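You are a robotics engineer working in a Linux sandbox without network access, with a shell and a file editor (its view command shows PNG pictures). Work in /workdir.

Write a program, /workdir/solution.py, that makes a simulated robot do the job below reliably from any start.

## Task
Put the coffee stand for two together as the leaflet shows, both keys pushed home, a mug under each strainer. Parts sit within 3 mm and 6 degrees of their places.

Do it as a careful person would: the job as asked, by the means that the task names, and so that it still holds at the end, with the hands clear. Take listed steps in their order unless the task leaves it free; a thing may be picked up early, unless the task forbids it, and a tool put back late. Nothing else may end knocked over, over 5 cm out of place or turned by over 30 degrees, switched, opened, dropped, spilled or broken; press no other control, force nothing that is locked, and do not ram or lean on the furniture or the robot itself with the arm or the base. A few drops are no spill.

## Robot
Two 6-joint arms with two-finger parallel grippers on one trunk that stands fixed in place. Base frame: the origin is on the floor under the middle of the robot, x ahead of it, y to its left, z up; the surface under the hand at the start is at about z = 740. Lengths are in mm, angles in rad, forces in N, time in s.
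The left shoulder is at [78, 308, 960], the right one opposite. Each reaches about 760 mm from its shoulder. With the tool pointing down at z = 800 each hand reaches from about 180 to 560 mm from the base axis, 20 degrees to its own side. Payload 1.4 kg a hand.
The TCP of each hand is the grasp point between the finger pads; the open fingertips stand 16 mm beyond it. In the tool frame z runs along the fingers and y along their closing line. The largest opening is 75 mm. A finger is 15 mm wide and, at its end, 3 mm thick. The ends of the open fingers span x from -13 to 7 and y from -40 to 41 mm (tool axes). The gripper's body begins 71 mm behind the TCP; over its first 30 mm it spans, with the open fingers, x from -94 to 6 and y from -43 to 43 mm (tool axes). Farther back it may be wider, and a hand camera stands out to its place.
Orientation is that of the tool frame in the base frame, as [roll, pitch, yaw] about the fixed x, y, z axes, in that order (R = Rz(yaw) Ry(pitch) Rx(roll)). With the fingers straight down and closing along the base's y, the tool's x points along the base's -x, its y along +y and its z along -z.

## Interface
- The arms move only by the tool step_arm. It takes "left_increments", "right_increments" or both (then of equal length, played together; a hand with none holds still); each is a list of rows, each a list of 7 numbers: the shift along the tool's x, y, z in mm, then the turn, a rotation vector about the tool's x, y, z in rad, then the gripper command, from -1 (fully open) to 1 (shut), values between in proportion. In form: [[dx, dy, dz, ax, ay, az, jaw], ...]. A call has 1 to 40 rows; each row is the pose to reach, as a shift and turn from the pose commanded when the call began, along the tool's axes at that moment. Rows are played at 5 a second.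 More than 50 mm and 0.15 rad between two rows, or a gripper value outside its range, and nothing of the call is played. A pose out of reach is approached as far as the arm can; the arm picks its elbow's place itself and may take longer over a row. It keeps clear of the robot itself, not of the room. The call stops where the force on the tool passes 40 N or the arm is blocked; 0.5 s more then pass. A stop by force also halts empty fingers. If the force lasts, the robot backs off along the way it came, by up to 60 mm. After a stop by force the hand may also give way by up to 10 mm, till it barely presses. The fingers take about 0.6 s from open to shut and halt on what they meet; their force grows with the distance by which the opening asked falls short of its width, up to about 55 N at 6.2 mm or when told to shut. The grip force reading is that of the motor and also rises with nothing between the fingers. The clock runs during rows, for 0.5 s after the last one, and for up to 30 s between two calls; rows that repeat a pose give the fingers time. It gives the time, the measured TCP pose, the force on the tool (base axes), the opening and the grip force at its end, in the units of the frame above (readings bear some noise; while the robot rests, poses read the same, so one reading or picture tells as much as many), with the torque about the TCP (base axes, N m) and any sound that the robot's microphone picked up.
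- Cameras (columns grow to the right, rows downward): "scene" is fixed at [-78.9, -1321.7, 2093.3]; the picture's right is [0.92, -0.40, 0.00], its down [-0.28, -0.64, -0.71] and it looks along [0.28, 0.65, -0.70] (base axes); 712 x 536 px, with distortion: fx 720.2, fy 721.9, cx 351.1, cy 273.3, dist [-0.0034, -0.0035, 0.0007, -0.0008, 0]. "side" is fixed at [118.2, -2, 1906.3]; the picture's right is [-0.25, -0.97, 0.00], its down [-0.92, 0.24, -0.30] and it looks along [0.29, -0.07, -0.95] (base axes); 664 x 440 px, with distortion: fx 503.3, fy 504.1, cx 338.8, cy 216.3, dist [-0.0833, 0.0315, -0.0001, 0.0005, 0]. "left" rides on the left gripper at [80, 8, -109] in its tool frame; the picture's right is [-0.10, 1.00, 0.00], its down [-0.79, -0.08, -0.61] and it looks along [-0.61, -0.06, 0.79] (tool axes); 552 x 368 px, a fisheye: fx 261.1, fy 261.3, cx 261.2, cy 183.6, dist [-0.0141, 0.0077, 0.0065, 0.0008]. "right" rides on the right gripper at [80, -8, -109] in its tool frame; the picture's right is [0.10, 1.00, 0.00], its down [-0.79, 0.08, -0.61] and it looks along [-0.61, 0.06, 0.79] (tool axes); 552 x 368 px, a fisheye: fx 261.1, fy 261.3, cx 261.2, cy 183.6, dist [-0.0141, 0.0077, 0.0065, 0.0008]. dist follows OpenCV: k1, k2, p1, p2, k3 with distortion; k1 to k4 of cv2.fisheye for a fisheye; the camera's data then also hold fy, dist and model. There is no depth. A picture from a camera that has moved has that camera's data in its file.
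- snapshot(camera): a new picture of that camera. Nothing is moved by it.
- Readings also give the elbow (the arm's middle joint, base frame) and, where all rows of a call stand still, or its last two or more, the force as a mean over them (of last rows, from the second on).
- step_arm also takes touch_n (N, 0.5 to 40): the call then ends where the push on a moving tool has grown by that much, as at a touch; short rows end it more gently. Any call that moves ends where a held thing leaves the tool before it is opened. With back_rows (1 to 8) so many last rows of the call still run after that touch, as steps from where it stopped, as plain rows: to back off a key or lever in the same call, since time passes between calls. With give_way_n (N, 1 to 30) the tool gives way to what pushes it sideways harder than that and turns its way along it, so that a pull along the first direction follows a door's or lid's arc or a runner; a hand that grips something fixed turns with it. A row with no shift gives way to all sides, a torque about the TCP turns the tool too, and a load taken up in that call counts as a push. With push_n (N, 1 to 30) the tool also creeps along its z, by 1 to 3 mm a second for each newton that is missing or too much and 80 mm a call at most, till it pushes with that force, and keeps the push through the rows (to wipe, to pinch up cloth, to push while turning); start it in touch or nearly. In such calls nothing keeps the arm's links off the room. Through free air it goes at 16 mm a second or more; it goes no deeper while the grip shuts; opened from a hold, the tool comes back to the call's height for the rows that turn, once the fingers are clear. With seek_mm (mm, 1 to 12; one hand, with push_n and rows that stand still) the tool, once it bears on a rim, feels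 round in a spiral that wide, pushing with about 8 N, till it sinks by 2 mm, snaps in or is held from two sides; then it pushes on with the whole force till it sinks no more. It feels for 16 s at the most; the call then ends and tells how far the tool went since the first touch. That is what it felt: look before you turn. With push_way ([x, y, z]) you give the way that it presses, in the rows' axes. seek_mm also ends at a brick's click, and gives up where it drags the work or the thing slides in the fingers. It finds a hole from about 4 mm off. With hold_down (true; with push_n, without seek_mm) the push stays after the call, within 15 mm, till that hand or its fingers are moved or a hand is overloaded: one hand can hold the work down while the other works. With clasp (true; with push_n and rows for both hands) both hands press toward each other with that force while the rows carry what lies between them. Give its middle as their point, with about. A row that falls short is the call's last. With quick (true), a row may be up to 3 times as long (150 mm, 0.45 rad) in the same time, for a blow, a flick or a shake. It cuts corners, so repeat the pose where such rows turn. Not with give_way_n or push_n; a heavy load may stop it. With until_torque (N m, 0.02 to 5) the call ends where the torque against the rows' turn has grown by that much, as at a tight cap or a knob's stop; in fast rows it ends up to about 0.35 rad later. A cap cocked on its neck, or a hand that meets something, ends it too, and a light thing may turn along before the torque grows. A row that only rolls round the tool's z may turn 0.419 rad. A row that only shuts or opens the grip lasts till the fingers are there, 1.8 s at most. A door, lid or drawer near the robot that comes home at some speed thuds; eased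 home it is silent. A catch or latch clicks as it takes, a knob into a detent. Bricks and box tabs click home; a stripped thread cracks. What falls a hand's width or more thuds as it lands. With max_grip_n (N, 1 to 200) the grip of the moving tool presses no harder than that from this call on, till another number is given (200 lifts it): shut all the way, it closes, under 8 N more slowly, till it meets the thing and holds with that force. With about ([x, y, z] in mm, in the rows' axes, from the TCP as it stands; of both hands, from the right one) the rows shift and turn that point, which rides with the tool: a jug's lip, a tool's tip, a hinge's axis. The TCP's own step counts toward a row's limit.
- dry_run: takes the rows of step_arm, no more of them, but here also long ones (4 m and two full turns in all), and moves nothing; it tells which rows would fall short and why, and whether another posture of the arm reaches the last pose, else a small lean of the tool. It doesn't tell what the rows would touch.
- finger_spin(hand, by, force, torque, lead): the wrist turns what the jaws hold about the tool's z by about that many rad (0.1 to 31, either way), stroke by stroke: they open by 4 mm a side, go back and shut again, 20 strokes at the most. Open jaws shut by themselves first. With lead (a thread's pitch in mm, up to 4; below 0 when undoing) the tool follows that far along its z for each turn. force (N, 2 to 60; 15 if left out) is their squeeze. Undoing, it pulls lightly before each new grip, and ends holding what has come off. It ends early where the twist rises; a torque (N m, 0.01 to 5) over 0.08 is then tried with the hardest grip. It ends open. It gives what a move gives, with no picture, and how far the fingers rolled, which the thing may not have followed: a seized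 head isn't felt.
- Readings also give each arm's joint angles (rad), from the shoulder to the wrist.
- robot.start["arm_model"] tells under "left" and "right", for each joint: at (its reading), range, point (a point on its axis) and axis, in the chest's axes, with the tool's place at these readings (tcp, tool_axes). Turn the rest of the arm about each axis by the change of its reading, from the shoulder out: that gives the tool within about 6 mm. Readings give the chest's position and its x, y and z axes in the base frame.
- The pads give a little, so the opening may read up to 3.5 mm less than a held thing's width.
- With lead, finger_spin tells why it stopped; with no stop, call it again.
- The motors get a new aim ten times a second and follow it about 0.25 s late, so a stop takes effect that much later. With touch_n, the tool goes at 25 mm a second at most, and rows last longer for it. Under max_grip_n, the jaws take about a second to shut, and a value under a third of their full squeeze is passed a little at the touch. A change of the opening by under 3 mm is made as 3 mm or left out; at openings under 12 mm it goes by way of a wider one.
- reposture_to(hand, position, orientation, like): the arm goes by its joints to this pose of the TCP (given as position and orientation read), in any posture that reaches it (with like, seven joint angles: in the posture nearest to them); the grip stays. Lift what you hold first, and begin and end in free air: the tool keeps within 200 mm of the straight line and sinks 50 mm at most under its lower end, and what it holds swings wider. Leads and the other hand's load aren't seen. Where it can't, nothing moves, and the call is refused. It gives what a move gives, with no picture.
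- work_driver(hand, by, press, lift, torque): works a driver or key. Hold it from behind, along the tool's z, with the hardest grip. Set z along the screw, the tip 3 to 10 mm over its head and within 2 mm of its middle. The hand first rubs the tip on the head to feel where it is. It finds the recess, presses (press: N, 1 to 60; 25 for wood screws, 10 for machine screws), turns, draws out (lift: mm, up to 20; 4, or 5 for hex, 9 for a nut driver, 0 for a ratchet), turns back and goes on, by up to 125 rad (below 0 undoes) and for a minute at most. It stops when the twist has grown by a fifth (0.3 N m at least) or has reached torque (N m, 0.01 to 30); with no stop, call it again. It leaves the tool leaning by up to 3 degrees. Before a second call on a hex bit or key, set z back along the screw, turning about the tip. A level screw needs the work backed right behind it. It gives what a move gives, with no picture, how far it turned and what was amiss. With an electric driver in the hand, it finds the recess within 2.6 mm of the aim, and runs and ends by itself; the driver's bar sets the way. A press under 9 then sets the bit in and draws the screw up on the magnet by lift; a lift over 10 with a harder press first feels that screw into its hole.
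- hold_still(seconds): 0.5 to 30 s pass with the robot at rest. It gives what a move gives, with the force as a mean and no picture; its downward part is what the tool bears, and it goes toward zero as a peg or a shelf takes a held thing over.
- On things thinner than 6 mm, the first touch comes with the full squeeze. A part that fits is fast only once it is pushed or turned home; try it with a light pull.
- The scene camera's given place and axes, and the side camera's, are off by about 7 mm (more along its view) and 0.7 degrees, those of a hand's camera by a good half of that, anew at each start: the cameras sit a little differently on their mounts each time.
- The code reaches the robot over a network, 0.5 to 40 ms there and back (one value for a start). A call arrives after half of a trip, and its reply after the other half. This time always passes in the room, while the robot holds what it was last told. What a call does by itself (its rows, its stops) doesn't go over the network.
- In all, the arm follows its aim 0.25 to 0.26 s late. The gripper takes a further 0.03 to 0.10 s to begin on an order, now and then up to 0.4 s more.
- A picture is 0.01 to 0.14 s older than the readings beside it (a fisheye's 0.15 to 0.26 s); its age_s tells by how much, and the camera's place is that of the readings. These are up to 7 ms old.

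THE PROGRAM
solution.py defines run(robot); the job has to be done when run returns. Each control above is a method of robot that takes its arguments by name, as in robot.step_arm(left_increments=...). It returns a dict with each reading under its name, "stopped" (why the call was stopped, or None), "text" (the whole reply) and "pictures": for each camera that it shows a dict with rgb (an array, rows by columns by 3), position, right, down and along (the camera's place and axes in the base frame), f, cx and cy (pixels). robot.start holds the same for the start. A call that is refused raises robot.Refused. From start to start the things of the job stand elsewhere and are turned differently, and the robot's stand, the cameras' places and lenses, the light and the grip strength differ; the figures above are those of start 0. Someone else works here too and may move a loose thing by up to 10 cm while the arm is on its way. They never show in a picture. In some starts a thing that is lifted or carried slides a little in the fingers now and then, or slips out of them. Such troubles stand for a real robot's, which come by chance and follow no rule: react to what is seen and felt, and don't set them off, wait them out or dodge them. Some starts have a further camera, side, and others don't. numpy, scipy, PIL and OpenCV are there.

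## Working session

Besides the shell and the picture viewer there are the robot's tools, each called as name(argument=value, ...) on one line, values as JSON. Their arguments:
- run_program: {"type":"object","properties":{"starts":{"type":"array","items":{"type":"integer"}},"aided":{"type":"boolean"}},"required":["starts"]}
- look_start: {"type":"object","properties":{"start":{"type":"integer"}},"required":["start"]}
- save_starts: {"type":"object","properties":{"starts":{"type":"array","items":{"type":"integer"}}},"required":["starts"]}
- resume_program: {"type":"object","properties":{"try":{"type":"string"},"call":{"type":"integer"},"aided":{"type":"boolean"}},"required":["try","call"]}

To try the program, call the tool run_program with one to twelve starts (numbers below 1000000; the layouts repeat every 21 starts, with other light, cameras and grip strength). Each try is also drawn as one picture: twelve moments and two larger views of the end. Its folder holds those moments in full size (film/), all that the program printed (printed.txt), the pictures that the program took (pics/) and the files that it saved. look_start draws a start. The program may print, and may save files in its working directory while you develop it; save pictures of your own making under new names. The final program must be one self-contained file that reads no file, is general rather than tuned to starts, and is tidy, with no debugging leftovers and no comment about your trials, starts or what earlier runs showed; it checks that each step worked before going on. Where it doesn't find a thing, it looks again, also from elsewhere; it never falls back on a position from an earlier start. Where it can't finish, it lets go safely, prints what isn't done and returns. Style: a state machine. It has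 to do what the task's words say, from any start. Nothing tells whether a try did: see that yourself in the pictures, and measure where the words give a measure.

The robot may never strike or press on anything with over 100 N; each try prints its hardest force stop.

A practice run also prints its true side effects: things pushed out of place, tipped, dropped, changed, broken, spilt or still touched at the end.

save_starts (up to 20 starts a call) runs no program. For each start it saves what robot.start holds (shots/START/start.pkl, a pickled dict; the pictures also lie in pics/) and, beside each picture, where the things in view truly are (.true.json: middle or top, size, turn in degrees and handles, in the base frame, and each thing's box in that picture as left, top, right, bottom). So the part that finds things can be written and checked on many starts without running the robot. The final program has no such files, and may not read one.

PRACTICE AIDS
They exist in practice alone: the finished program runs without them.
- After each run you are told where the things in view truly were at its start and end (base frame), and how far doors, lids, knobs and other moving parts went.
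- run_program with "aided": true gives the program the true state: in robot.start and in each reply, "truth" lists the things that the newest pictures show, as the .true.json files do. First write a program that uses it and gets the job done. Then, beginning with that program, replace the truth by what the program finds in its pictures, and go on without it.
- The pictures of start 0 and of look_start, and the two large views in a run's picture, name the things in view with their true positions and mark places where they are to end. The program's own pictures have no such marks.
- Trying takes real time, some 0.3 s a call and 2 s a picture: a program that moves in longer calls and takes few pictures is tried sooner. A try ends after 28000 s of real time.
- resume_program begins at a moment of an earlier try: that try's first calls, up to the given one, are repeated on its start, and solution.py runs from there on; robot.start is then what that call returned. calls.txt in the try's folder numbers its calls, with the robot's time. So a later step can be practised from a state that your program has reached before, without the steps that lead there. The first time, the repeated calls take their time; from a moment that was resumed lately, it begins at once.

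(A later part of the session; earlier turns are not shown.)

```bash
cd /workdir; cat src/g_plan.py
```

```text
# ------------------------------------------------------------------------------------------------- planning

FAR, ARM_MARGIN = 30.0, 20.0


class Scene:
    """What an arm has to keep clear of: the table, shapes at their poses, and balls.

    A leeway from 0 to about 1 narrows the margins that are asked for, and the fingers may rub by so many mm more.
    """

    def __init__(self, things, balls=()):
        self.shapes = [(thing.shape, thing.pose) for thing in things] + [(TRUNK, pose())]
        self.balls, self.floor, self.leeway, self.rubbing = balls, TABLE, 0.0, 0.0

    def clearance(self, balls):
        """The free room round each ball, as far as FAR."""
        centres, radii = balls[..., :3].reshape(-1, 3), balls[..., 3].ravel()
        room = np.minimum(centres[:, Z] - self.floor, FAR + radii)
        for shape, placed in self.shapes:
            corners, near = carry(placed, shape.corners), np.arange(len(centres))
            middle, half = (corners.max(0) + corners.min(0)) / 2, np.ptp(corners, axis=0) / 2
            for axis in (Y, X, Z):
                near = near[np.abs(centres[near, axis] - middle[axis]) < half[axis] + room[near]]
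            room[near] = np.minimum(room[near], shape.distance(carry(inverse(placed), centres[near])))
        if len(self.balls):
            room = np.minimum(room, (cdist(centres, self.balls[:, :3]) - self.balls[:, 3]).min(1))
        return (room - radii).reshape(balls.shape[:-1])


def posture_costs(linkage, scene, tools, in_hand):
    """How awkward poses of the tool are, by the room left to joints, fingers and arm; infinite where there is none."""
    angles, room = linkage.reach(tools)
    costs = np.full(len(tools), np.inf)
    good = np.flatnonzero(room > 0.05 - 0.035 * scene.leeway)
    for some in np.array_split(good, len(good) // 1000 + 1) if len(good) else ():
        balls = arm_balls(linkage.hand, angles[some], in_hand[some] if in_hand.ndim == 3 else in_hand)
        clearance = scene.clearance(place_balls(linkage.stance, balls))
        fingers, rest = clearance[:, :len(FINGER_BALLS)].min(1), clearance[:, len(FINGER_BALLS):].min(1)
        cost = 0.1 / room[some].clip(0.03) + 2 / fingers.clip(1, 7) + 10 / rest.clip(1, 25)
        clear = (fingers > 1.5 - scene.leeway - scene.rubbing) & (rest > 6 - 4 * scene.leeway)
        costs[some] = np.where(clear, cost, np.inf)
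    return costs


def route(limb, scene, goal, margin, stride):
    """True joint angles, close together, from where the arm is to the goal, with the clearance at each; or None.

    The way keeps a margin, except near its ends, and prefers legs that are shorter than the stride.
    """
    linkage, in_hand = limb.linkage, limb.hand_and_load()

    def measure(angles):
        return scene.clearance(place_balls(linkage.stance, arm_balls(limb.hand, angles, in_hand))).min(-1)

    ends = np.array([linkage.true_angles, goal])
    tools, spare = forward(limb.hand, ends)[0], measure(ends)

    def wanted(angles):
        away = length(forward(limb.hand, angles)[0][:, None, :3, 3] - tools[:, :3, 3])
        return np.minimum((spare - 2 + 0.15 * away).min(1), margin)

    raised = flat(shift(*grid((0, -50, -110), (-50, 0, 50), (30, 70, 130, 200)))[:, None] @ tools)
    raised, room = backward(limb.hand, raised)
    folded = np.repeat(ends, 18, 0)
    folded[:, 1:4] = np.tile(np.radians(np.transpose(grid((-20, 5, 30), (60, 100, 140), (20, 70)))), (2, 1))
    nodes = loft(ends, raised[room > 0.1], folded)
    pairs = nodes[RANDOM.integers(len(nodes), size=(2, 150))]
    mixed = pairs[0] + RANDOM.random((150, 6)) * (pairs[1] - pairs[0]) + RANDOM.normal(size=(150, 6)) * 0.25
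    nodes = loft(nodes, mixed.clip(LOWEST + [0, 0.2, 0.5, 0.2, 0.3, 0.1], HIGHEST - [0, 0.2, 0.3, 0.2, 0.3, 0.1]))
    nodes = nodes[measure(nodes) > wanted(nodes)]
    travel = cdist(*[nodes * [450, 450, 350, 260, 220, 130]] * 2)
    weights, checked = travel * (1 + travel / stride) + 30, {}
    while len(checked) < 250:
        _, parents = dijkstra(weights, indices=1, return_predecessors=True)
        if parents[0] < 0:
            break
        legs, at = [], 0
        while at != 1:
            leg = at, parents[at]
            if leg not in checked:
                angles = np.linspace(*nodes[list(leg)], int(travel[leg] / 14) + 2)[1:]
                checked[leg] = angles, measure(angles)
                if (checked[leg][1] < wanted(angles)).any():
                    weights[leg] = weights[leg[::-1]] = np.inf
                    break
            legs.append(checked[leg])
            at = parents[at]
        else:
            return tuple(map(np.concatenate, zip(*legs)))
    return None


@dataclass
class Move:
    """A hand takes a part by a grasp to a goal: its seat, a stop on the way, or the other hand's grasp."""
    cost: float
    hand: str
    grasp: Grasps
    ending: str
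    goal: np.ndarray
    taker: Grasps = None


def exit_costs(linkage, scene, tools, grasps):
    """For grasps at these poses: the cost of the first of the EXITS that is free, and which one that is."""
    costs, chosen = np.full(len(tools), np.inf), np.zeros(len(tools), int)
    for index, way in enumerate(EXITS):
        left = np.flatnonzero((costs > 2 + 0.1 * index) & grasps.exits[:, index])
        worst = np.zeros(len(left))
        for share in (1, 0.6, 0.25):
            balls = hand_balls(linkage.hand, grasps.openings[left])
            worst = np.maximum(worst, posture_costs(linkage, scene, tools[left] @ pose(share * way), balls))
            better = worst + 0.1 * index < costs[left]
            left, worst = left[better], worst[better]
        costs[left], chosen[left] = worst + 0.1 * index, index
    return costs, chosen


def shortlist(costs, count):
    """Marks a varied choice of the cheaper ones among finite costs."""
    chosen = np.argsort(costs + RANDOM.exponential(2, costs.shape), None)[:count]
    return np.isin(np.arange(costs.size), chosen).reshape(costs.shape) & np.isfinite(costs)


class Planner:
    """Finds the first move of the cheapest chain that takes a part from where it is to one of some seats."""
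    STOP, HAND_OVER = 2.5, 3.0

    def __init__(self, world, part, scene, avoided=()):
        self.world, self.part, self.kind, self.scene = world, part, part.kind, scene
        self.grasps = self.kind.grasps
        holder = world.holder(part)
        if holder:
            self.grasps += replace(holder.grasp, tools=inverse(part.frame.local))[None]
            self.taking = np.full((2, len(self.grasps)), np.inf)
            self.taking[HANDS.index(holder.hand), -1] = 0
        else:
            self.taking = self.costs(part.pose[None], (0, 0, world.lift(part)))[0]
            if scene.leeway and part.kind.mass < 0.1 and np.isfinite(self.taking).sum() < 4:
                self.grasps += self.slanted()
                self.taking = self.costs(part.pose[None], (0, 0, world.lift(part)))[0]
            self.taking += 8 / max(1, np.isfinite(self.taking).sum())  # a few grasps only are easily lost
        for hand, tool in avoided:
            distance, angle = apart(self.grasps.tools, tool)
            self.taking[HANDS.index(hand), (distance < 15) & (angle < 20)] += 2

    def slanted(self):
        """More grasps of a light part that lies at the limit of reach."""
        found = self.grasps[:0]
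        for hand in HANDS * 12:
            grasps = self.kind.slanted(30000)
            tools, linkage = self.part.pose @ grasps.tools, self.world.limbs[hand].linkage
            near = np.flatnonzero(linkage.reach(tools)[1] > 0)[:4000]
            costs = posture_costs(linkage, self.scene, tools[near], hand_balls(hand, grasps.openings[near]))
            found += self.kind.free(grasps[near[np.isfinite(costs)]])
            if len(found) > 300:
                break
        return found

    def costs(self, placements, way, wanted=True):
        """For each placement, hand and grasp: the cost of coming in open and of leaving along a way, or back."""
        result = np.full((len(placements), 2, len(self.grasps)), np.inf, np.float32)
        for side, hand in enumerate(HANDS):
            linkage = self.world.limbs[hand].linkage
            place, index = np.nonzero(np.broadcast_to(wanted, result.shape)[:, side])
            tools = placements[place] @ self.grasps.tools[index]
            ways, worst = np.broadcast_to(way, (len(placements), 3))[place], np.zeros(len(place))
            left = np.flatnonzero(linkage.reach(tools)[1] > 0)
            shut = [(share, self.grasps.widths) for share in (1, 0, 0.4) if np.any(way)]
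            for share, gaps in [(0, self.grasps.openings), *shut]:
                balls = hand_balls(hand, gaps[index[left]])
                cost = posture_costs(linkage, self.scene, pose(share * ways[left]) @ tools[left], balls)
                worst[left] = np.maximum(worst[left], cost)
                left = left[np.isfinite(cost)]
            leaving = exit_costs(linkage, self.scene, tools[left], self.grasps[index[left]])[0]
            result[place[left], side, index[left]] = np.maximum(worst[left], leaving)
        return result + np.float32(self.grasps.costs)

    def cheapest(self, costs, goals, ending):
        total = costs + self.taking
        goal, side, grasp = np.unravel_index(total.argmin(), total.shape)
        return Move(total.min(), HANDS[side], self.grasps[grasp], ending, goals[goal])

    def plan(self, seats, stops, stop_first=False):
        """The first move, or None. Stops are places where the part can be put down and taken anew."""
        twins = self.kind.twins[:1] if len(self.kind.twins) > 2 else self.kind.twins
        seats = flat(seats[:, None] @ self.kind.twins)
        ways = seats[:, :3, :3] @ self.kind.entry
        direct = self.costs(seats, ways, shortlist(self.taking, 300 if len(twins) < len(self.kind.twins) else 9999))
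        best = self.cheapest(direct + (np.inf if stop_first else 0), seats, "seat")
        if best.cost <= self.taking.min() + self.STOP + 3.5:
            return best if np.isfinite(best.cost) else None
        some = slice(None, None, len(self.kind.twins) // len(twins))
        to_go = self.costs(seats[some], ways[some]).min(0)
        moves = [] if stop_first else [best, self.hand_over(self.taking, to_go)[0]]
        for extra in (0, 250):
            if extra:
                to_go = np.minimum(to_go, self.hand_over(np.zeros(to_go.shape), to_go, 120)[1])
            via = self.by_stops(stops, to_go, extra)
            moves += [self.cheapest(via, stops, "stop")] if len(stops) else []
            if extra:
                onward = np.minimum(via.min(0, initial=np.inf), np.inf if stop_first else to_go)
                moves.append(self.hand_over(self.taking, onward)[0])
            if any(np.isfinite(move.cost) for move in moves):
                return min(moves, key=lambda move: move.cost)
        return None

    def by_stops(self, stops, to_go, extra):
        """For each stop, hand and grasp: the cost of putting the part down there and going on, by more stops or not."""
        wanted = shortlist(self.taking, 70) | shortlist(to_go, 70) | shortlist(np.zeros(to_go.shape), extra)
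        stopping = self.costs(stops, (0, 0, self.world.lift(self.part)), wanted)
        for _ in range(3):
            via = stopping + (stopping + to_go).min((1, 2))[:, None, None] + self.STOP
            to_go = np.minimum(to_go, via.min(0, initial=np.inf))
        return via

    def hand_over(self, so_far, to_go, count=40):
        """The cheapest move that passes the part, in the air, from grasps with these costs so far to grasps with
        these still to go; and for each giving grasp the cost of going on in that way."""
        best, grasps, onward = Move(np.inf, "", None, "hand", None), self.grasps, np.full(to_go.shape, np.inf)
        spots = shift(*grid((300, 380), (-110, 0, 110), (1000, 1080)))
        goals = spots[RANDOM.integers(len(spots), size=300)] @ pose(axes=Rotation.random(300, RANDOM).as_matrix())
        goals = goals @ pose(-self.kind.shape.middle)
        goals = goals[self.scene.clearance(place_balls(goals, self.kind.shape.skin)).min(1) > 25]
        for side, hand in enumerate(HANDS):
            givers = np.flatnonzero(shortlist(so_far[side], count))
            takers = np.flatnonzero(shortlist(to_go[1 - side], 40))
            if not len(givers) or not len(takers):
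                continue
            giving = place_balls(grasps.tools[givers], hand_balls(hand, grasps.openings[givers]))
            taking = place_balls(grasps.tools[takers], hand_balls(OTHER[hand], grasps.openings[takers]))
            gaps = np.array([gap_between(balls, taking) for balls in giving])
            wanted = np.zeros(to_go.shape, bool)
            wanted[side, givers], wanted[1 - side, takers] = gaps.max(1) > 10, gaps.max(0) > 10
            costs = self.costs(goals, (0, 0, 0), wanted)
            total = ((costs[:, side] + so_far[side])[:, givers, None] + self.HAND_OVER
                     + (costs[:, 1 - side] + to_go[1 - side])[:, None, takers]
                     + np.where(gaps > 10, 20 / gaps.clip(1, 40), np.inf))
            onward[side, givers] = total.min((0, 2))
            for index in np.argsort(total, None)[:200]:
                goal, giver, taker = np.unravel_index(index, total.shape)
                move = Move(total.flat[index], hand, grasps[givers[giver]], "hand", goals[goal], grasps[takers[taker]])
                if move.cost < best.cost and self.arms_apart(move):
                    best = move
        return best, onward

    def arms_apart(self, move):
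        """Whether the arms keep clear of each other while the one comes in for a part and the other leaves it."""
        def balls(hand, grasp, share):
            linkage = self.world.limbs[hand].linkage
            angles = linkage.reach(move.goal @ grasp.tools @ pose(share * EXITS[grasp.exits.argmax()]))[0]
            return place_balls(linkage.stance, arm_balls(hand, angles, hand_balls(hand, grasp.openings)))

        for first, second in ((0, 0), (0, 0.5), (0, 1), (0.5, 0), (1, 0)):
            giving, taking = balls(move.hand, move.grasp, first), balls(OTHER[move.hand], move.taker, second)
            rest = len(FINGER_BALLS)
            if gap_between(giving, taking) < 10 or gap_between(giving[rest:], taking[rest:]) < 30:
                return False
        return True


def gap_between(balls, others):
    """The least gap between some balls and each stack of others."""
    gaps = cdist(others[..., :3].reshape(-1, 3), balls[:, :3]) - balls[:, 3]
    return (gaps.min(1).reshape(others.shape[:-1]) - others[..., 3]).min(-1)


def vantages(world, hand, scene, points, beside=None):
    """Poses of the tool, best first, from which its camera shows some points; if asked, across another's view."""
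    limb, middle, size = world.limbs[hand], points.mean(0), length(np.ptp(points, axis=0))
    yaw, pitch, roll, way = grid(np.arange(0, 360, 20), (0, 20, 40, 60, 80), (-90, -45, 0, 45, 90), (50, 100, 160, 230))
    tools = pointing(middle, yaw, pitch, roll) @ shift(-35, 0, -way)
    in_hand = hand_balls(hand, 75.0) + [0, 0, 0, 12]
    costs = posture_costs(limb.linkage, scene, tools, in_hand) + np.abs(way - 50 - size / 4) / 60
    eyes = (tools @ limb.camera.local)[:, :3, 3]
    sights = unit(eyes - middle)
    costs += 2 * np.abs(sights[:, Z] - (0.8 if beside is None else 0.5)) + RANDOM.random(len(costs)) * 0.7
    if beside is not None:
        costs += 4 * np.abs(sights @ unit(beside - middle)) ** 2
    best = np.argsort(costs)[:min(60, np.isfinite(costs).sum())]
    shapes = Scene(world.present()).shapes
    blockers, points = Blockers(shapes, world.limbs[OTHER[hand]].balls()), RANDOM.permutation(points)[:60]
    hidden = np.array([blockers.hide(eyes[index], points + 25 * sights[index]).mean() for index in best])
    return tools[best[np.argsort(costs[best] + 5 * hidden)]]
```

```bash
cd /workdir; cat src/h_arm.py; cat dev/t_slant2.py; cat dev/tail.py
```

```text
# --------------------------------------------------------------------------------------------------- motion

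LIGHT_GRIP, EASY_GRIP, FULL_GRIP = 3, 12, 200
MOST_LEAD = 70  # how far a fine move's command may get ahead of the tool


class Trouble(Exception):
    """A step didn't work out."""


class HeldBack(Trouble):
    """A hand doesn't follow its command."""


def between(start, end, shares):
    step = to_twist(inverse(start) @ end)
    return start @ from_twist(np.multiply.outer(shares, step))


class Arm:
    """Moves one arm. Its joints are soft, so fine moves are corrected by the readings as they go."""

    def __init__(self, robot, world, hand):
        self.robot, self.world, self.hand, self.limb = robot, world, hand, world.limbs[hand]
        self.aim, self.gap, self.goal = self.limb.reading, self.limb.gap, None

    def send(self, aims, gaps=None, **options):
        """Commands these poses, and openings with them, in a row each if they allow. Tells whether all were played."""
        starts = np.concatenate([self.aim[None], aims[:-1]])
        distance, angle = apart(starts, aims)
        counts = np.maximum(distance / 48, angle / 8).astype(int) + 1
        aims = np.concatenate([between(start, aim, np.arange(1, count + 1) / count)
                               for start, aim, count in zip(starts, aims, counts)])
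        gaps = np.repeat(np.broadcast_to(self.gap if gaps is None else gaps, counts.shape), counts)
        rows = np.c_[to_twist(inverse(self.aim) @ aims), np.clip(1 - gaps / 37.5, -1, 1)]
        reply = self.robot.step_arm(**{self.hand + "_increments": rows.tolist()}, **options)
        self.world.read(reply)
        played = not reply["stopped"] and "as far as the arm can" not in reply["text"]
        self.aim, self.gap, self.goal = aims[-1] if played else self.limb.reading, gaps[-1], None
        return played

    def play(self, aims):
        played = self.send(aims)
        if self.limb.held and not self.grips():
            raise Trouble(f"the {self.limb.held.name} has left the fingers")
        if not played:
            raise Trouble(f"the {self.hand} arm was stopped")

    def grips(self):
        return self.limb.gap > self.limb.grasp.widths / 2 - 1

    def rest(self):
        self.play(self.aim[None])

    def set_gap(self, gap):
        if abs(self.gap - gap) > 1.5:
            self.send(np.repeat([self.aim], 3, 0), gap, max_grip_n=FULL_GRIP)

    def squeeze(self, force):
        self.send(np.repeat([self.aim], 4, 0), 0, max_grip_n=force)

    def close_during(self, step, gap):
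        """Narrows the opening while the tool makes a step."""
        shares = np.arange(1, 15) / 14
        gaps = self.gap + shares * (gap - self.gap)
        self.send(between(self.aim, self.aim @ step, shares), gaps, max_grip_n=LIGHT_GRIP)

    def pinch(self, width):
        """Shuts the fingers, no harder than it takes to get them to a width, and eases off. Gives the least gap."""
        for force in (LIGHT_GRIP, EASY_GRIP, FULL_GRIP):
            self.squeeze(force)
            if self.limb.gap < width:
                break
        least = self.limb.gap
        self.ease_open(12)
        return least

    def ease_open(self, by):
        """Opens the fingers bit by bit, so that nothing springs back."""
        gaps = np.repeat(self.limb.gap + np.arange(-3, by, 3.2), 3).clip(0, 75)
        self.send(np.repeat([self.aim], len(gaps), 0), gaps)

    def first_in_reach(self, *goals):
        return next((goal for goal in goals if self.limb.linkage.reach(goal)[1] > 0.03), goals[-1])

    def travel(self, goal, scene):
        """Takes the tool through free space to a pose; the closer the quarters, the slower."""
        linkage = self.limb.linkage
        angles, room = linkage.reach(goal)
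        tries = ((22, np.inf), (18, 200), (12, 100), (8, 100)) if room > 0 else ()
        found = next(filter(None, (route(self.limb, scene, angles, *terms) for terms in tries)), None)
        if not found:
            raise Trouble(f"the {self.hand} arm has no free way")
        path, clearance = loft(linkage.true_angles, found[0]), found[1]
        tools = forward(self.hand, path)[0]
        distance, angle = apart(tools[:-1], tools[1:])
        effort = np.r_[0, np.cumsum(np.maximum(distance / 42, angle / 6.2) / (clearance / 24).clip(0.3, 1))]
        marks = np.linspace(0, effort[-1], int(effort[-1]) + 2)[1:]
        path = np.stack([np.interp(marks, effort, joint) for joint in path.T], 1)
        aims = loft(between(self.aim, self.limb.reading, [0.5]), [linkage.reading_at(angles) for angles in path])
        for some in np.array_split(aims, len(aims) // 21 + 1):
            self.play(some)

    def require_near(self, goal, distance):
        """Fine moves aren't checked against the things round the arm, so they have to be small."""
        if (apart(self.limb.pose, goal) > np.array((distance, 24))).any():
            raise Trouble(f"the {self.hand} hand isn't lined up with its work")

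    def nudge(self, goal, rows=1, gain=0.7):
        """Commands the step from the last goal to a new one near by, and a share of what the tool still lacked."""
        linkage, reading = self.limb.linkage, self.limb.reading
        self.require_near(goal, 70)
        if apart(self.aim, reading)[0] > MOST_LEAD:
            self.play(between(self.aim, reading, [0.3, 0.6, 0.9]))
            raise HeldBack(f"the {self.hand} hand is held back")
        start = reading if self.goal is None else between(self.goal, reading, gain)
        target = linkage.reading_at(linkage.reach(goal)[0])
        angles = backward(self.hand, self.aim @ inverse(start) @ target)[0]
        aim = forward(self.hand, angles.clip(LOWEST + 0.005, HIGHEST - 0.005))[0]
        distance, angle = apart(self.aim, aim)
        rows = int(max(rows, distance / 15 + 1, angle / 4 + 1))
        self.play(between(self.aim, aim, np.arange(1, rows + 1) / rows))
        self.goal = target

    def settle(self, goal, within, point=(0, 0, 0), way=np.zeros(3)):
        """Corrects the tool's pose until a point that rides with it is within so many mm, or more along a way."""
        for _ in range(5):
            error = carry(self.limb.pose, [point])[0] - carry(goal, [point])[0]
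            if length(error - 0.7 * way * (error @ way)) < within and apart(self.limb.pose, goal)[1] < 0.7 * within:
                break
            self.nudge(goal, 2)

    def glide(self, goal, stride=12):
        """Goes straight to a pose in short steps."""
        start = self.limb.pose
        self.require_near(goal, 140)
        count = int(apart(start, goal)[0] / stride) + 1
        for step in between(start, goal, np.arange(1, count + 1) / count):
            self.nudge(step)

    def rock(self, way, point, degrees):
        """Turns the tool about a line along a way through a point, and takes it round a small circle across that."""
        hinge, first = pose(carry(self.limb.reading, [point])[0]), unit(np.cross(way, RANDOM.normal(size=3)))
        turned = hinge @ from_twist(np.r_[0, 0, 0, way * np.radians(degrees)]) @ inverse(hinge) @ self.aim
        circle = np.array([first, np.cross(way, first), -first, np.cross(first, way), first, 0 * way])
        self.play(pose(2.5 * circle) @ turned)

    def press(self, goal, way, point, gates=(), guided=-np.inf, end=-5, lead=11, rocking=0):
        """Creeps along a direction through a pose until something holds the tool back, and then eases off.

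        Before each gate, a distance from the pose, it waits for a point that rides with the tool to come into line.
        The command runs ahead of the tool by the lead at most. Over the last guided mm the work leads the tool
        sideways, and a push from above may be firmer; held up before that, the tool rocks to and fro by ever more
        steps of so many degrees. With an end of 0, it barely touches down. Gives how far the point stopped short.
        """
        def lack():
            return carry(goal, [point])[0] - carry(self.limb.pose, [point])[0]

        def advance(stride):
            moved = max(0, least - lack() @ way)
            return least - moved, max(0, ahead + stride - 2.5 * moved)

        def most_ahead():
            return 18 if least < guided and way @ DOWN > 0.5 else 4 if least < 3 and not end else lead

        ahead, touching, least, waits = 0, self.aim, lack() @ way, 0
        turns = [rocking * steps for steps in (-4, 3, -2, 1, 0) if rocking]
        while ahead < most_ahead() and least > end:
            if least < guided:
                goal = pose(way * (lack() @ way)) @ between(self.limb.pose, pose(-way * (lack() @ way)) @ goal, 0.7)
            short, stride = lack() @ way, 3.5
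            if any(-1 < short - gate < 5 for gate in gates):
                stride = 2 * (waits > 6 or ahead > 4 or length(lack() - short * way) < 0.7)
            waits = (waits + (not stride)) * (stride < 3)
            if self.goal is not None:
                self.goal = pose(way * ((self.limb.reading - self.goal)[:3, 3] @ way)) @ self.goal
            self.nudge(pose(way * (stride - short)) @ goal, gain=0.5)
            least, ahead = advance(stride)
            while turns and ahead >= lead and least > guided:
                self.rock(way, point, turns.pop())
                least, ahead = advance(0) if least - lack() @ way > 1 else (least, ahead)
                goal = pose(way * (lack() @ way)) @ self.limb.pose
            if ahead < 4.2:
                touching = self.aim
        self.play(between(self.aim, touching, [0.5, 1]))
        return least
exec(open('/workdir/dev/lib.py').read())
np.set_printoptions(precision=2,suppress=True,linewidth=200)
for run in ('26_74','27_1019','27_1103'):
  f=sorted(glob.glob(rundir(run)+'/ck/*_fetch.pkl'));f=[x for x in f if load_state(x)[0].part.name=='crest'][0]
  m,st=load_state(f);w=m.world;p=m.part;sc=m.surroundings(1);print(run,p.pose[:3,3],p.pose[:3,0])
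  s=-np.sign(p.pose[0,0]);n=400000;R=np.random.default_rng(1)
  # fingertip middle at (x,z) in the crest's plane
  x=R.uniform(5,40,n);z=R.uniform(24,60,n);pitch=R.uniform(0,50,n);yaw=R.uniform(-35,35,n);roll=R.uniform(-35,35,n)
  inside=-CREST.distance(np.c_[x,0*x,z]*[1,1,1]) 
  poly=np.array([(40,12),(40,37.5),(26,56.3),(1,64),(-1,64),(-40,12)],np.float32);edge=np.array([cv2.pointPolygonTest(poly,(float(a),float(b)),True) for a,b in zip(x,z)])
  for hand in HANDS:
    L=w.limbs[hand].linkage
    for flip in (0,180):
      T=turn(Z,90-90*s)@shift(x,0,z)@turn(Z,yaw)@turn(Y,-90-pitch)@turn(Z,roll+flip)@shift(3,0,-16)
      A,room=L.reach(p.pose@T);ok=np.flatnonzero((room>0.015)&(edge>3))
      if len(ok): ok=ok[np.isfinite(posture_costs(L,sc,p.pose@T[ok[:60000]],hand_balls(hand,30.)))] if len(ok)<60000 else ok
      if not len(ok): continue
      sl=np.degrees(np.arccos(np.abs(T[ok,1,1])))
      for least in (3,6,9,12,16):
        k=np.flatnonzero(edge[ok]>least)
        if len(k):
          j=k[sl[k].argmin()];i=ok[j];print('  ',hand,flip,'overlap>',least,len(k),'slant %.0f x %.0f z %.0f pitch %.0f yaw %.0f roll %.0f room %.2f'%(sl[j],x[i],z[i],pitch[i],yaw[i],roll[i],room[i]),np.degrees(A[i]).round())


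# ===== development tail (not part of the final program) =====
import os, pickle, sys, time, traceback
os.environ.setdefault("OMP_NUM_THREADS", "1")
np.set_printoptions(precision=1, suppress=True, linewidth=170)
_G = globals()
_SH = {id(v): k for k, v in _G.items() if isinstance(v, Shape)}
_SH.update({id(f): ("F", i) for i, f in enumerate(FINGERS)})

class _P(pickle.Pickler):
    def persistent_id(self, o):
        if isinstance(o, type) and _G.get(o.__name__) is o and o.__module__ == Shape.__module__: return ("cls", o.__name__)
        if isinstance(o, Shape): return ("shape", _SH[id(o)])
        if isinstance(o, Kind): return ("kind", o.name)
        if isinstance(o, Spy): return ("robot",)
class _U(pickle.Unpickler):
    robot = None
    def persistent_load(self, p):
        if p[0] == "cls": return _G[p[1]]
        if p[0] == "shape": return _G[p[1]] if isinstance(p[1], str) else FINGERS[p[1][1]]
        if p[0] == "kind": return KINDS[p[1]]
        return self.robot
def load_state(f, robot=None):
    u = _U(open(f, "rb")); u.robot = robot; return u.load()

_LOG = None
def log(*a):
    global _LOG
    _LOG = _LOG or open("log.txt", "a"); print(*a, file=_LOG, flush=True)

class Spy:
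    def __init__(s, robot, n=0):
        s.r, s.n, s.start, s.Refused, s.clock, s.truth, s.calls = robot, n, robot.start, robot.Refused, 0, {}, open("calls.pkl", "ab")
    def __getattr__(s, name):
        def f(**k):
            r = getattr(s.r, name)(**k); s.n += 1; s.last = r; s.clock = r.get("clock", s.clock)
            if name == "step_arm":
                h = "left" if "left_increments" in k else "right"; rows = np.array(k[h + "_increments"])
                odd = r["stopped"] or "as far as" in r["text"] or "sound" in r["text"] or "hear" in r["text"] or len(k) > 1
                log(f"  #{s.n} {s.clock:.1f} {h[0]} n{len(rows)} d{rows[-1,:3]} p{np.array(r[h+'_position'])} F{np.array(r[h+'_contact_force'])} g{r[h+'_finger_gap']} {r[h+'_gripper_force']}", {a: b for a, b in k.items() if "incr" not in a} or "", ("\n!! " + str(r["stopped"]) + " | " + " ".join(l for l in r["text"].splitlines() if not l.startswith(("left_", "right_", "chest", "clock")))) if odd else "")
            pickle.dump((s.n, name, k, {a: b for a, b in r.items() if a != "pictures"}), s.calls); s.calls.flush()
            return r
        return f

_NAMES = {'stand base': 'base', 'top board': 'board', 'wooden key': 'key', 'painted crest': 'crest', 'drip dish': 'dish', 'blue enamel mug': 'mug', 'strainer cone': 'strainer', 'stand post': 'post'}
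def draw(world, view, sc=2):
    im = cv2.resize(np.ascontiguousarray((255 * (view.rgb / 230).clip(0, 1) ** .7).astype('uint8')[..., ::-1]), None, fx=sc, fy=sc, interpolation=cv2.INTER_CUBIC)
    bl = world.blockers(view.frame); C = inverse(view.frame.pose)
    for t in [t for t in world.present() if t.shape.clear] + [t for t in view.fits if t.name == "finger"]:
        e = visible_edges(view, t.shape, C @ t.pose, bl(t), 3); u = view.pixels(carry(C @ t.pose, e.points)); f = view.fits.get(t)
        col = (255, 255, 0) if f is None else (0, 255, 0) if f.quality > GOOD_FIT else (255, 0, 255)
        for a in u: cv2.circle(im, tuple(np.round(((a + .5) * sc - .5) * 16).astype(int)), 7, col, -1, cv2.LINE_AA, 4)
        if f and len(u): cv2.putText(im, f'{f.quality:.2f}', tuple((u.mean(0) * sc).astype(int)), 0, .45, (0, 255, 255), 1)
    return im
def degs(t): return np.r_[t[:3], np.degrees(t[3:])]

_look, _enter, _plan = Assembly.look, Assembly.enter, Assembly.plan
def _dlook(self, camera, *a, **k):
    w = self.world; before = {t: (t.status, t.pose) for t in w.things}; b0 = self.base.pose; t0 = time.time()
    os.makedirs("ck", exist_ok=True); os.makedirs("ov", exist_ok=True)
    if DUMP: _P(open(f"ck/look{self.robot.n + 1 + (camera in HANDS and not w.still):04d}.pkl", "wb")).dump((self, camera))
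    view = _look(self, camera, *a, **k)
    if DUMP: pickle.dump(self.robot.last["pictures"][camera], open(f"ck/pic{self.robot.n:04d}.pkl", "wb"))
    txt = " ".join(f"{t.name[:3]}:{f.quality:.2f}/{f.points}" for t, f in view.fits.items())
    chg = " ".join(f"{t.name}:{before[t][0]}>{t.status}" if before[t][0] != t.status else f"{t.name}~{apart(inverse(b0) @ before[t][1], inverse(self.base.pose) @ t.pose)[0]:.0f}" for t in w.things if before[t][0] != t.status or t.status != "missing" and apart(inverse(b0) @ before[t][1], inverse(self.base.pose) @ t.pose)[0] > 4)
    log(f"LOOK #{self.robot.n} {camera} {time.time() - t0:.1f}s", txt, "|", chg)
    p = self.part
    if p is not None and p.status != "missing":
        rel = inverse(self.base.pose) @ p.pose; rows = adjoint(inverse(p.pose)) @ (p.frame.jacobian() - self.base.frame.jacobian())
        line = f"     {p.name} {p.status} in base {degs(to_twist(rel))} sd {np.array2string(degs(np.sqrt(np.diag(w.belief.about(rows)))), precision=2)}"
        if p.status == "held": line += f" off grasp {degs(to_twist(inverse(w.holder(p).grasp.tools) @ inverse(p.frame.local)))}"
        log(line)
    tr = self.robot.last.get("truth"); tr = tr if isinstance(tr, list) else (tr or {}).get("things", [])
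    for t in tr:
        if _NAMES.get(t["name"]) == "base": self.robot.truth["base"] = t
    if p is not None and p.status != "missing" and "base" in self.robot.truth:
        b = self.robot.truth["base"]; B = pose([*b["centre"][:2], 740]) @ turn(Z, b["yaw"])
        if B[:3, 1] @ self.base.pose[:3, 1] < 0: B = B @ turn(Z, 180)
        mine = carry(inverse(self.base.pose) @ p.pose, [p.shape.middle])[0]
        c = [(carry(inverse(B), [t["centre"]])[0], t) for t in tr if _NAMES.get(t["name"]) == p.name]
        if c:
            at, t = min(c, key=lambda e: length(e[0] - mine))
            log(f"     TRUTH {at} yaw {(t['yaw'] - b['yaw'] + 180) % 360 - 180} tilt {t['tilt']} est-truth {mine - at} base {b['centre'][:2]} {b['yaw']}")
    cv2.imwrite(f"ov/{self.robot.n:04d}.jpg", draw(w, view), [1, 88])
    return view
def _denter(self, state):
    os.makedirs("ck", exist_ok=True)
    _P(open(f"ck/{self.robot.n:04d}_{state.__name__}.pkl", "wb")).dump((self, state.__name__))
    log(f"STATE #{self.robot.n} t={self.robot.clock:.0f} real={time.time() - _T0:.0f} {state.__name__} {self.part.name if self.part else ''}")
    if STOP_AT and STOP_AT(self, state.__name__): return None
    try: return _enter(self, state)
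    except Trouble as e: log("TROUBLE", e); raise
    except Exception: log("TROUBLE crash"); log(traceback.format_exc()); raise
def _dplan(self, part, *a, **k):
    t0 = time.time(); m = _plan(self, part, *a, **k)
    log(f"PLAN {part.name} {time.time() - t0:.1f}s", m and f"{m.hand} w{m.grasp.widths:.0f} tcp{m.grasp.tools[:3, 3]} z{np.array2string(m.grasp.tools[:3, 2], precision=2)} > {m.ending} {m.goal[:3, 3]} cost {m.cost:.1f}")
    return m
Assembly.look, Assembly.enter, Assembly.plan = _dlook, _denter, _dplan
RESUME, STOP_AT, DUMP, EXPERIMENT, _T0 = None, None, True, None, time.time()

def run(robot):
    try:
        if RESUME:
            spy = Spy(robot, int(os.path.basename(RESUME)[:4])); machine, state = load_state(RESUME, spy)
            for a in machine.arms.values(): a.__dict__.setdefault("goal", None)
            if "left_position" in robot.start: machine.world.read(robot.start)
            if EXPERIMENT: return EXPERIMENT(machine)
            machine.run(getattr(machine, state))
        else: Assembly(Spy(robot)).run()
    except Exception:
        log(traceback.format_exc()); print(traceback.format_exc()[-100:])
    log(f"END real={time.time() - _T0:.0f}")
START = int(os.getcwd().split("start")[-1]) if "start" in os.getcwd() else -1
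def skip(*names):
    global STEPS
    STEPS = tuple(s for s in STEPS if s[0] not in names) + tuple(s for s in STEPS if s[0] in names)
def limit(seconds, troubles=6):
    global STOP_AT
    Assembly.PATIENCE = troubles
    STOP_AT = lambda m, s: time.time() - _T0 > seconds
def drops(*names):
    todo, _play = list(names), Arm.play
    def play(arm, aims):
        p = arm.limb.held
        if p and p.name in todo and len(aims) >= 7 and sys._getframe(2).f_code.co_name in ("bring", "hand_over"):
            todo.remove(p.name); k = int(RANDOM.integers(3, max(4, len(aims) // 2 + 1))); log("DROP", p.name, "at row", k, "of", len(aims), (aims[k] @ p.frame.local)[:3, 3])
            gaps = np.zeros(len(aims) + 3); gaps[k:k + 3] = min(75, arm.limb.gap + 12)
            arm.send(np.concatenate([aims, aims[-1:], aims[-1:], aims[-1:]]), gaps); return arm.rest()
        return _play(arm, aims)
    Arm.play = play
```

```bash
cd /workdir; export OMP_NUM_THREADS=1; time python3 dev/t_slant2.py 2>&1 | head -60; grep -n "CREST\b\|CREST =\|HOLDER\|holder" src/b_shapes.py src/e_world.py | head -20; sed -n 1,164p src/a_geometry.py | grep -n "LOWEST\|HIGHEST\|def " 
```

```text
26_74 [743.09 -69.33 744.08] [-0.7   0.71  0.01]
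   left 180 overlap> 3 1754 slant 6 x 29 z 46 pitch 23 yaw 6 roll 4 room 0.03 [-25.  89.  23.   3. -13.   9.]
   left 180 overlap> 6 783 slant 10 x 30 z 40 pitch 24 yaw 6 roll 11 room 0.02 [-26.  90.  21.   4. -13.  16.]
   left 180 overlap> 9 287 slant 13 x 27 z 39 pitch 24 yaw 13 roll 12 room 0.02 [-27.  90.  21.   4.  -5.  13.]
   left 180 overlap> 12 88 slant 20 x 18 z 44 pitch 20 yaw 10 roll 21 room 0.02 [-27.  91.  22.  -2.  -8.  23.]
   left 180 overlap> 16 10 slant 25 x 24 z 32 pitch 23 yaw 12 roll 28 room 0.02 [-28.  92.  22.   1.  -5.  29.]
   right 180 overlap> 3 2661 slant 22 x 25 z 50 pitch 21 yaw 23 roll 13 room 0.03 [ 30.  88.  23.  12. -47.  38.]
   right 180 overlap> 6 1860 slant 23 x 21 z 44 pitch 23 yaw 25 roll 14 room 0.02 [ 29.  89.  21.  14. -44.  39.]
   right 180 overlap> 9 1240 slant 23 x 21 z 44 pitch 23 yaw 25 roll 14 room 0.02 [ 29.  89.  21.  14. -44.  39.]
   right 180 overlap> 12 760 slant 24 x 22 z 41 pitch 25 yaw 27 roll 15 room 0.03 [ 28.  88.  23.  15. -41.  40.]
   right 180 overlap> 16 357 slant 25 x 16 z 37 pitch 26 yaw 27 roll 16 room 0.02 [ 27.  89.  22.  16. -40.  41.]
27_1019 [754.13 -73.44 744.4 ] [-0.72  0.7   0.  ]
   left 180 overlap> 3 759 slant 11 x 21 z 55 pitch 20 yaw 6 roll 11 room 0.03 [-26.  90.  23.  -2. -12.  15.]
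   left 180 overlap> 6 336 slant 14 x 28 z 41 pitch 24 yaw 10 roll 14 room 0.02 [-27.  91.  21.   2.  -7.  17.]
   left 180 overlap> 9 113 slant 19 x 29 z 37 pitch 24 yaw 12 roll 20 room 0.03 [-28.  90.  23.   1.  -4.  22.]
   left 180 overlap> 12 27 slant 25 x 27 z 33 pitch 23 yaw 7 roll 27 room 0.03 [-27.  91.  24.  -1. -10.  31.]
   left 180 overlap> 16 5 slant 30 x 19 z 39 pitch 20 yaw 10 roll 32 room 0.02 [-28.  93.  21.  -4.  -5.  34.]
   right 180 overlap> 3 1071 slant 23 x 25 z 51 pitch 28 yaw 26 roll 15 room 0.02 [ 28.  87.  21.  20. -39.  42.]
   right 180 overlap> 6 683 slant 24 x 21 z 48 pitch 28 yaw 26 roll 21 room 0.04 [ 27.  86.  24.  18. -39.  47.]
   right 180 overlap> 9 401 slant 25 x 10 z 52 pitch 27 yaw 28 roll 18 room 0.04 [ 26.  85.  25.  16. -37.  42.]
   right 180 overlap> 12 202 slant 25 x 21 z 42 pitch 30 yaw 28 roll 22 room 0.04 [ 27.  86.  25.  19. -36.  47.]
   right 180 overlap> 16 87 slant 27 x 19 z 37 pitch 31 yaw 29 roll 27 room 0.06 [ 26.  85.  28.  17. -34.  52.]
27_1103 [746.72 -82.31 744.14] [-0.7   0.71  0.  ]
   left 180 overlap> 3 1013 slant 6 x 29 z 46 pitch 23 yaw 6 roll 4 room 0.03 [-26.  89.  23.   2. -12.   9.]
   left 180 overlap> 6 480 slant 10 x 30 z 40 pitch 24 yaw 6 roll 11 room 0.02 [-26.  90.  22.   3. -12.  16.]
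   left 180 overlap> 9 186 slant 15 x 21 z 46 pitch 21 yaw 12 roll 15 room 0.02 [-28.  91.  22.  -1.  -4.  16.]
   left 180 overlap> 12 53 slant 25 x 27 z 33 pitch 23 yaw 7 roll 27 room 0.06 [-27.  89.  27.  -3. -10.  31.]
   left 180 overlap> 16 7 slant 29 x 23 z 33 pitch 22 yaw 15 roll 31 room 0.04 [-30.  91.  25.  -4.   0.  31.]
   right 180 overlap> 3 1193 slant 23 x 22 z 54 pitch 27 yaw 26 roll 14 room 0.02 [ 28.  87.  21.  20. -41.  41.]
   right 180 overlap> 6 763 slant 24 x 21 z 48 pitch 28 yaw 26 roll 21 room 0.05 [ 27.  84.  26.  17. -40.  47.]
   right 180 overlap> 9 461 slant 25 x 10 z 52 pitch 27 yaw 28 roll 18 room 0.06 [ 26.  84.  27.  15. -38.  42.]
   right 180 overlap> 12 248 slant 25 x 17 z 46 pitch 30 yaw 29 roll 21 room 0.03 [ 26.  85.  24.  20. -36.  46.]
   right 180 overlap> 16 112 slant 26 x 20 z 35 pitch 32 yaw 30 roll 23 room 0.02 [ 25.  86.  22.  22. -33.  48.]
src/b_shapes.py:185:CREST = Shape(
src/b_shapes.py:202:HOLDER = Shape("table", [], [], [box((-45, 45), (5, 15), (0, 20)), box((-45, 45), (-15, -5), (0, 20)),
src/e_world.py:129:    def holder(self, part):
src/e_world.py:144:        holder = crest.pose @ shift(z=-4)
src/e_world.py:145:        for name, shape, placed, parts in (("rack", RACK, rack, strainers), ("holder", HOLDER, holder, [crest])):
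src/e_world.py:172:        if self.holder(part):
src/e_world.py:173:            self.holder(part).unload()
src/e_world.py:221:        """The poses that a strainer can have in its rack, or the crest in its holder."""
src/e_world.py:224:        if thing.name == "crest" and self.named("holder"):
src/e_world.py:225:            return self.named("holder")[0].pose @ shift(z=4) @ BOTH_WAYS
29:def pose(place=(0, 0, 0), axes=np.eye(3)):
36:def rotation(axis, angle):
45:def shift(x=0, y=0, z=0):
49:def turn(axis, degrees):
53:def inverse(matrix):
58:def carry(matrix, points):
63:def from_twist(twist):
68:def to_twist(matrix):
72:def adjoint(matrix):
80:def apart(first, second):
87:def length(vectors):
91:def unit(vectors):
95:def spread(millimetres, degrees):
99:def grid(*ranges):
103:def flat(poses):
110:LOWEST = np.array([-2.5, -1.536, 0.24, -1.536, -1.536, -2.059])
111:HIGHEST = np.array([2.5, 2.059, 3.054, 1.536, 1.536, 2.059])
117:def forward(hand, angles):
132:def backward(hand, tools, offset=0):
146:    room = np.minimum(angles - offset - LOWEST, HIGHEST - angles + offset)
151:def gravity_torques(points, directions, tool, load):
161:def pointing(place, yaw=0, pitch=0, roll=0):
real	0m16.501s
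user	0m15.100s
sys	0m0.884s
```

```bash
cd /workdir; grep -n "class Linkage" -A62 src/*.py | cut -d- -f2- | cut -c1-150; grep -n "def stops" -B12 -A45 src/e_world.py | cut -c1-150
```

```text
src/c_belief.py:77:class Linkage:
78-    """Where a tool truly is, given its readings: the arm's foot and joints are off, sag and have some play."""
79-    PLAY = np.radians([0.12, 0.12, 0.12, 0.2, 0.25, 0.25])
80-
81-    def __init__(self, belief, hand, angles):
82-        self.belief, self.hand, self.angles = belief, hand, angles
83-        self.foot = Frame(belief, pose(WAIST[hand]), spread((9, 7, 5), 0.5))
84-        self.offset = belief.claim(np.radians([0.7, 0.7, 0.7, 2.5, 2.5, 2.5]))
85-        self.sag = belief.claim(np.radians([0.01, 0.1, 0.15, 0.6, 0.6, 0.6]))
86-        self.play = belief.claim(self.PLAY)
87-        belief.mean[self.sag] = np.radians([0, 0.05, 0.05, 0.8, 1.1, 0.5])
88-        self.load = (0.0, np.zeros(3))
89-
90-    def moved_to(self, angles):
91-        travel = np.abs(angles - self.angles)
92-        self.belief.fade(self.play, np.exp(-(travel + travel.mean()) / 0.5), np.diag(self.PLAY ** 2))
93-        self.angles = angles
94-
95-    def torques(self, angles):
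96-        tool, points, directions = forward(self.hand, angles)
97-        return gravity_torques(points, directions, tool, (self.load[0], carry(tool, [self.load[1]])[0]))
98-
99-    def slack(self, angles):
100-        mean = self.belief.mean
101-        return mean[self.offset] + mean[self.play] + mean[self.sag] * self.torques(angles)
102-
103-    @property
104-    def true_angles(self):
105-        return self.angles + self.slack(self.angles)
106-
107-    @property
108-    def stance(self):
109-        return self.foot.pose @ pose(-WAIST[self.hand])
110-
111-    @property
112-    def pose(self):
113-        return self.stance @ forward(self.hand, self.true_angles)[0]
114-
115-    def reach(self, tools):
116-        """The true joint angles for these poses of the tool, and the room that their readings have to the limits."""
117-        return backward(self.hand, inverse(self.stance) @ tools, self.belief.mean[self.offset])
118-
119-    def reading_at(self, angles):
120-        """The pose that is read, and to be commanded, where the joints truly have these angles."""
121-        return forward(self.hand, angles - self.slack(angles))[0]
122-
123-    def jacobian(self):
124-        _, points, directions = forward(self.hand, self.true_angles)
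125-        screws = adjoint(self.stance) @ np.c_[np.cross(points, directions), directions].T
126-        rows = self.foot.jacobian()
127-        rows[:, self.offset] = rows[:, self.play] = screws
128-        rows[:, self.sag] = screws * self.torques(self.angles)
129-        return rows
130-
216-        """How far a part has to rise to be clear of what it rests on or in."""
217-        raised = part.status == "loose" and part.name == "board" and part.pose[Z, 3] > TABLE + 100
218-        return 55 if raised else {"strainer": 84, "crest": 30}.get(part.name, 24)
219-
220-    def berths(self, thing):
221-        """The poses that a strainer can have in its rack, or the crest in its holder."""
222-        if thing.name == "strainer" and self.named("rack"):
223-            return flat(self.named("rack")[0].pose @ shift(ENDS * 47.5, 0, 27)[:, None] @ ALL_ROUND)
224-        if thing.name == "crest" and self.named("holder"):
225-            return self.named("holder")[0].pose @ shift(z=4) @ BOTH_WAYS
226-        return SAME[:0]
227-
228:    def stops(self, part):
229-        """Where a part can be put down for a while: a strainer or the crest in a berth, others on the table.
230-
231-        One that was dropped may also be laid down there in any way in which it might have landed.
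232-        """
233-        others = [thing for thing in self.present() if thing is not part and thing.status != "held"]
234-        own, rests = self.berths(part), part.kind.landings[len(part.kind.rests):] if part.dropped else SAME[:0]
235-        if part.name == "strainer":
236-            scene = Scene([thing for thing in others if thing.name != "rack"])
237-            own = own[scene.clearance(place_balls(own, part.shape.skin)).min(1) > 4]
238-        elif not len(own):
239-            rests = loft(part.kind.rests[[0] * (1 + len(rests) // 2)], rests)
240-        if not len(rests):
241-            return own
242-        free = self.table & cv2.dilate(self.used, np.ones((35, 35)))
243-        for corners in [carry(thing.pose, thing.shape.corners) for thing in others] + TRUNK.solids:
244-            fill(free, corners, 0)
245-        room = cv2.distanceTransform(free, cv2.DIST_L2, 5) * CELL
246-        near = np.min([length(PLAN - waist[:2]) for waist in WAIST.values()], 0) < 540
247-        spots = RANDOM.permutation(PLAN[(room > 40) & near])[:8000]
248-        rests = shift(*-carry(rests, [part.shape.middle])[:, 0, :2].T) @ rests
249-        stops = shift(*spots.T, TABLE) @ turn(Z, RANDOM.uniform(0, 360, len(spots))) @ RANDOM.choice(rests, len(spots))
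250-        rows, columns = cells(carry(stops, part.shape.skin[::3, :3])).T
251-        return loft(own, stops[room[rows, columns].min(0) > 28][:260 + 140 * part.dropped])
252-
253-    def blockers(self, camera):
254-        """Everything that can hide something from a camera frame, as a function of the thing that is looked at."""
255-        solids, balls, extra = self.present(), [], [(TRUNK, pose())]
256-        for limb in self.limbs.values():
257-            if camera is limb.camera:
258-                solids += limb.fingers
259-                extra.append((PALM, limb.pose))
260-                balls.append(limb.balls()[-14:-3])
261-            else:
262-                balls.append(limb.balls() + [0, 0, 0, 3])
263-        placed = {thing: (thing.shape, thing.pose) for thing in solids}
264-        return lambda target: Blockers([item for thing, item in placed.items() if thing is not target] + extra,
265-                                       loft(*balls))
266-
267-    def relative(self, view, thing):
268-        """A thing's pose in the camera's frame, and how a twist of it there depends on the belief."""
269-        placed = thing.pose
270-        rows = adjoint(inverse(placed)) @ (thing.frame.jacobian() - view.frame.jacobian())
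271-        return inverse(view.frame.pose) @ placed, rows
272-
273-    def observe(self, view, things):
```

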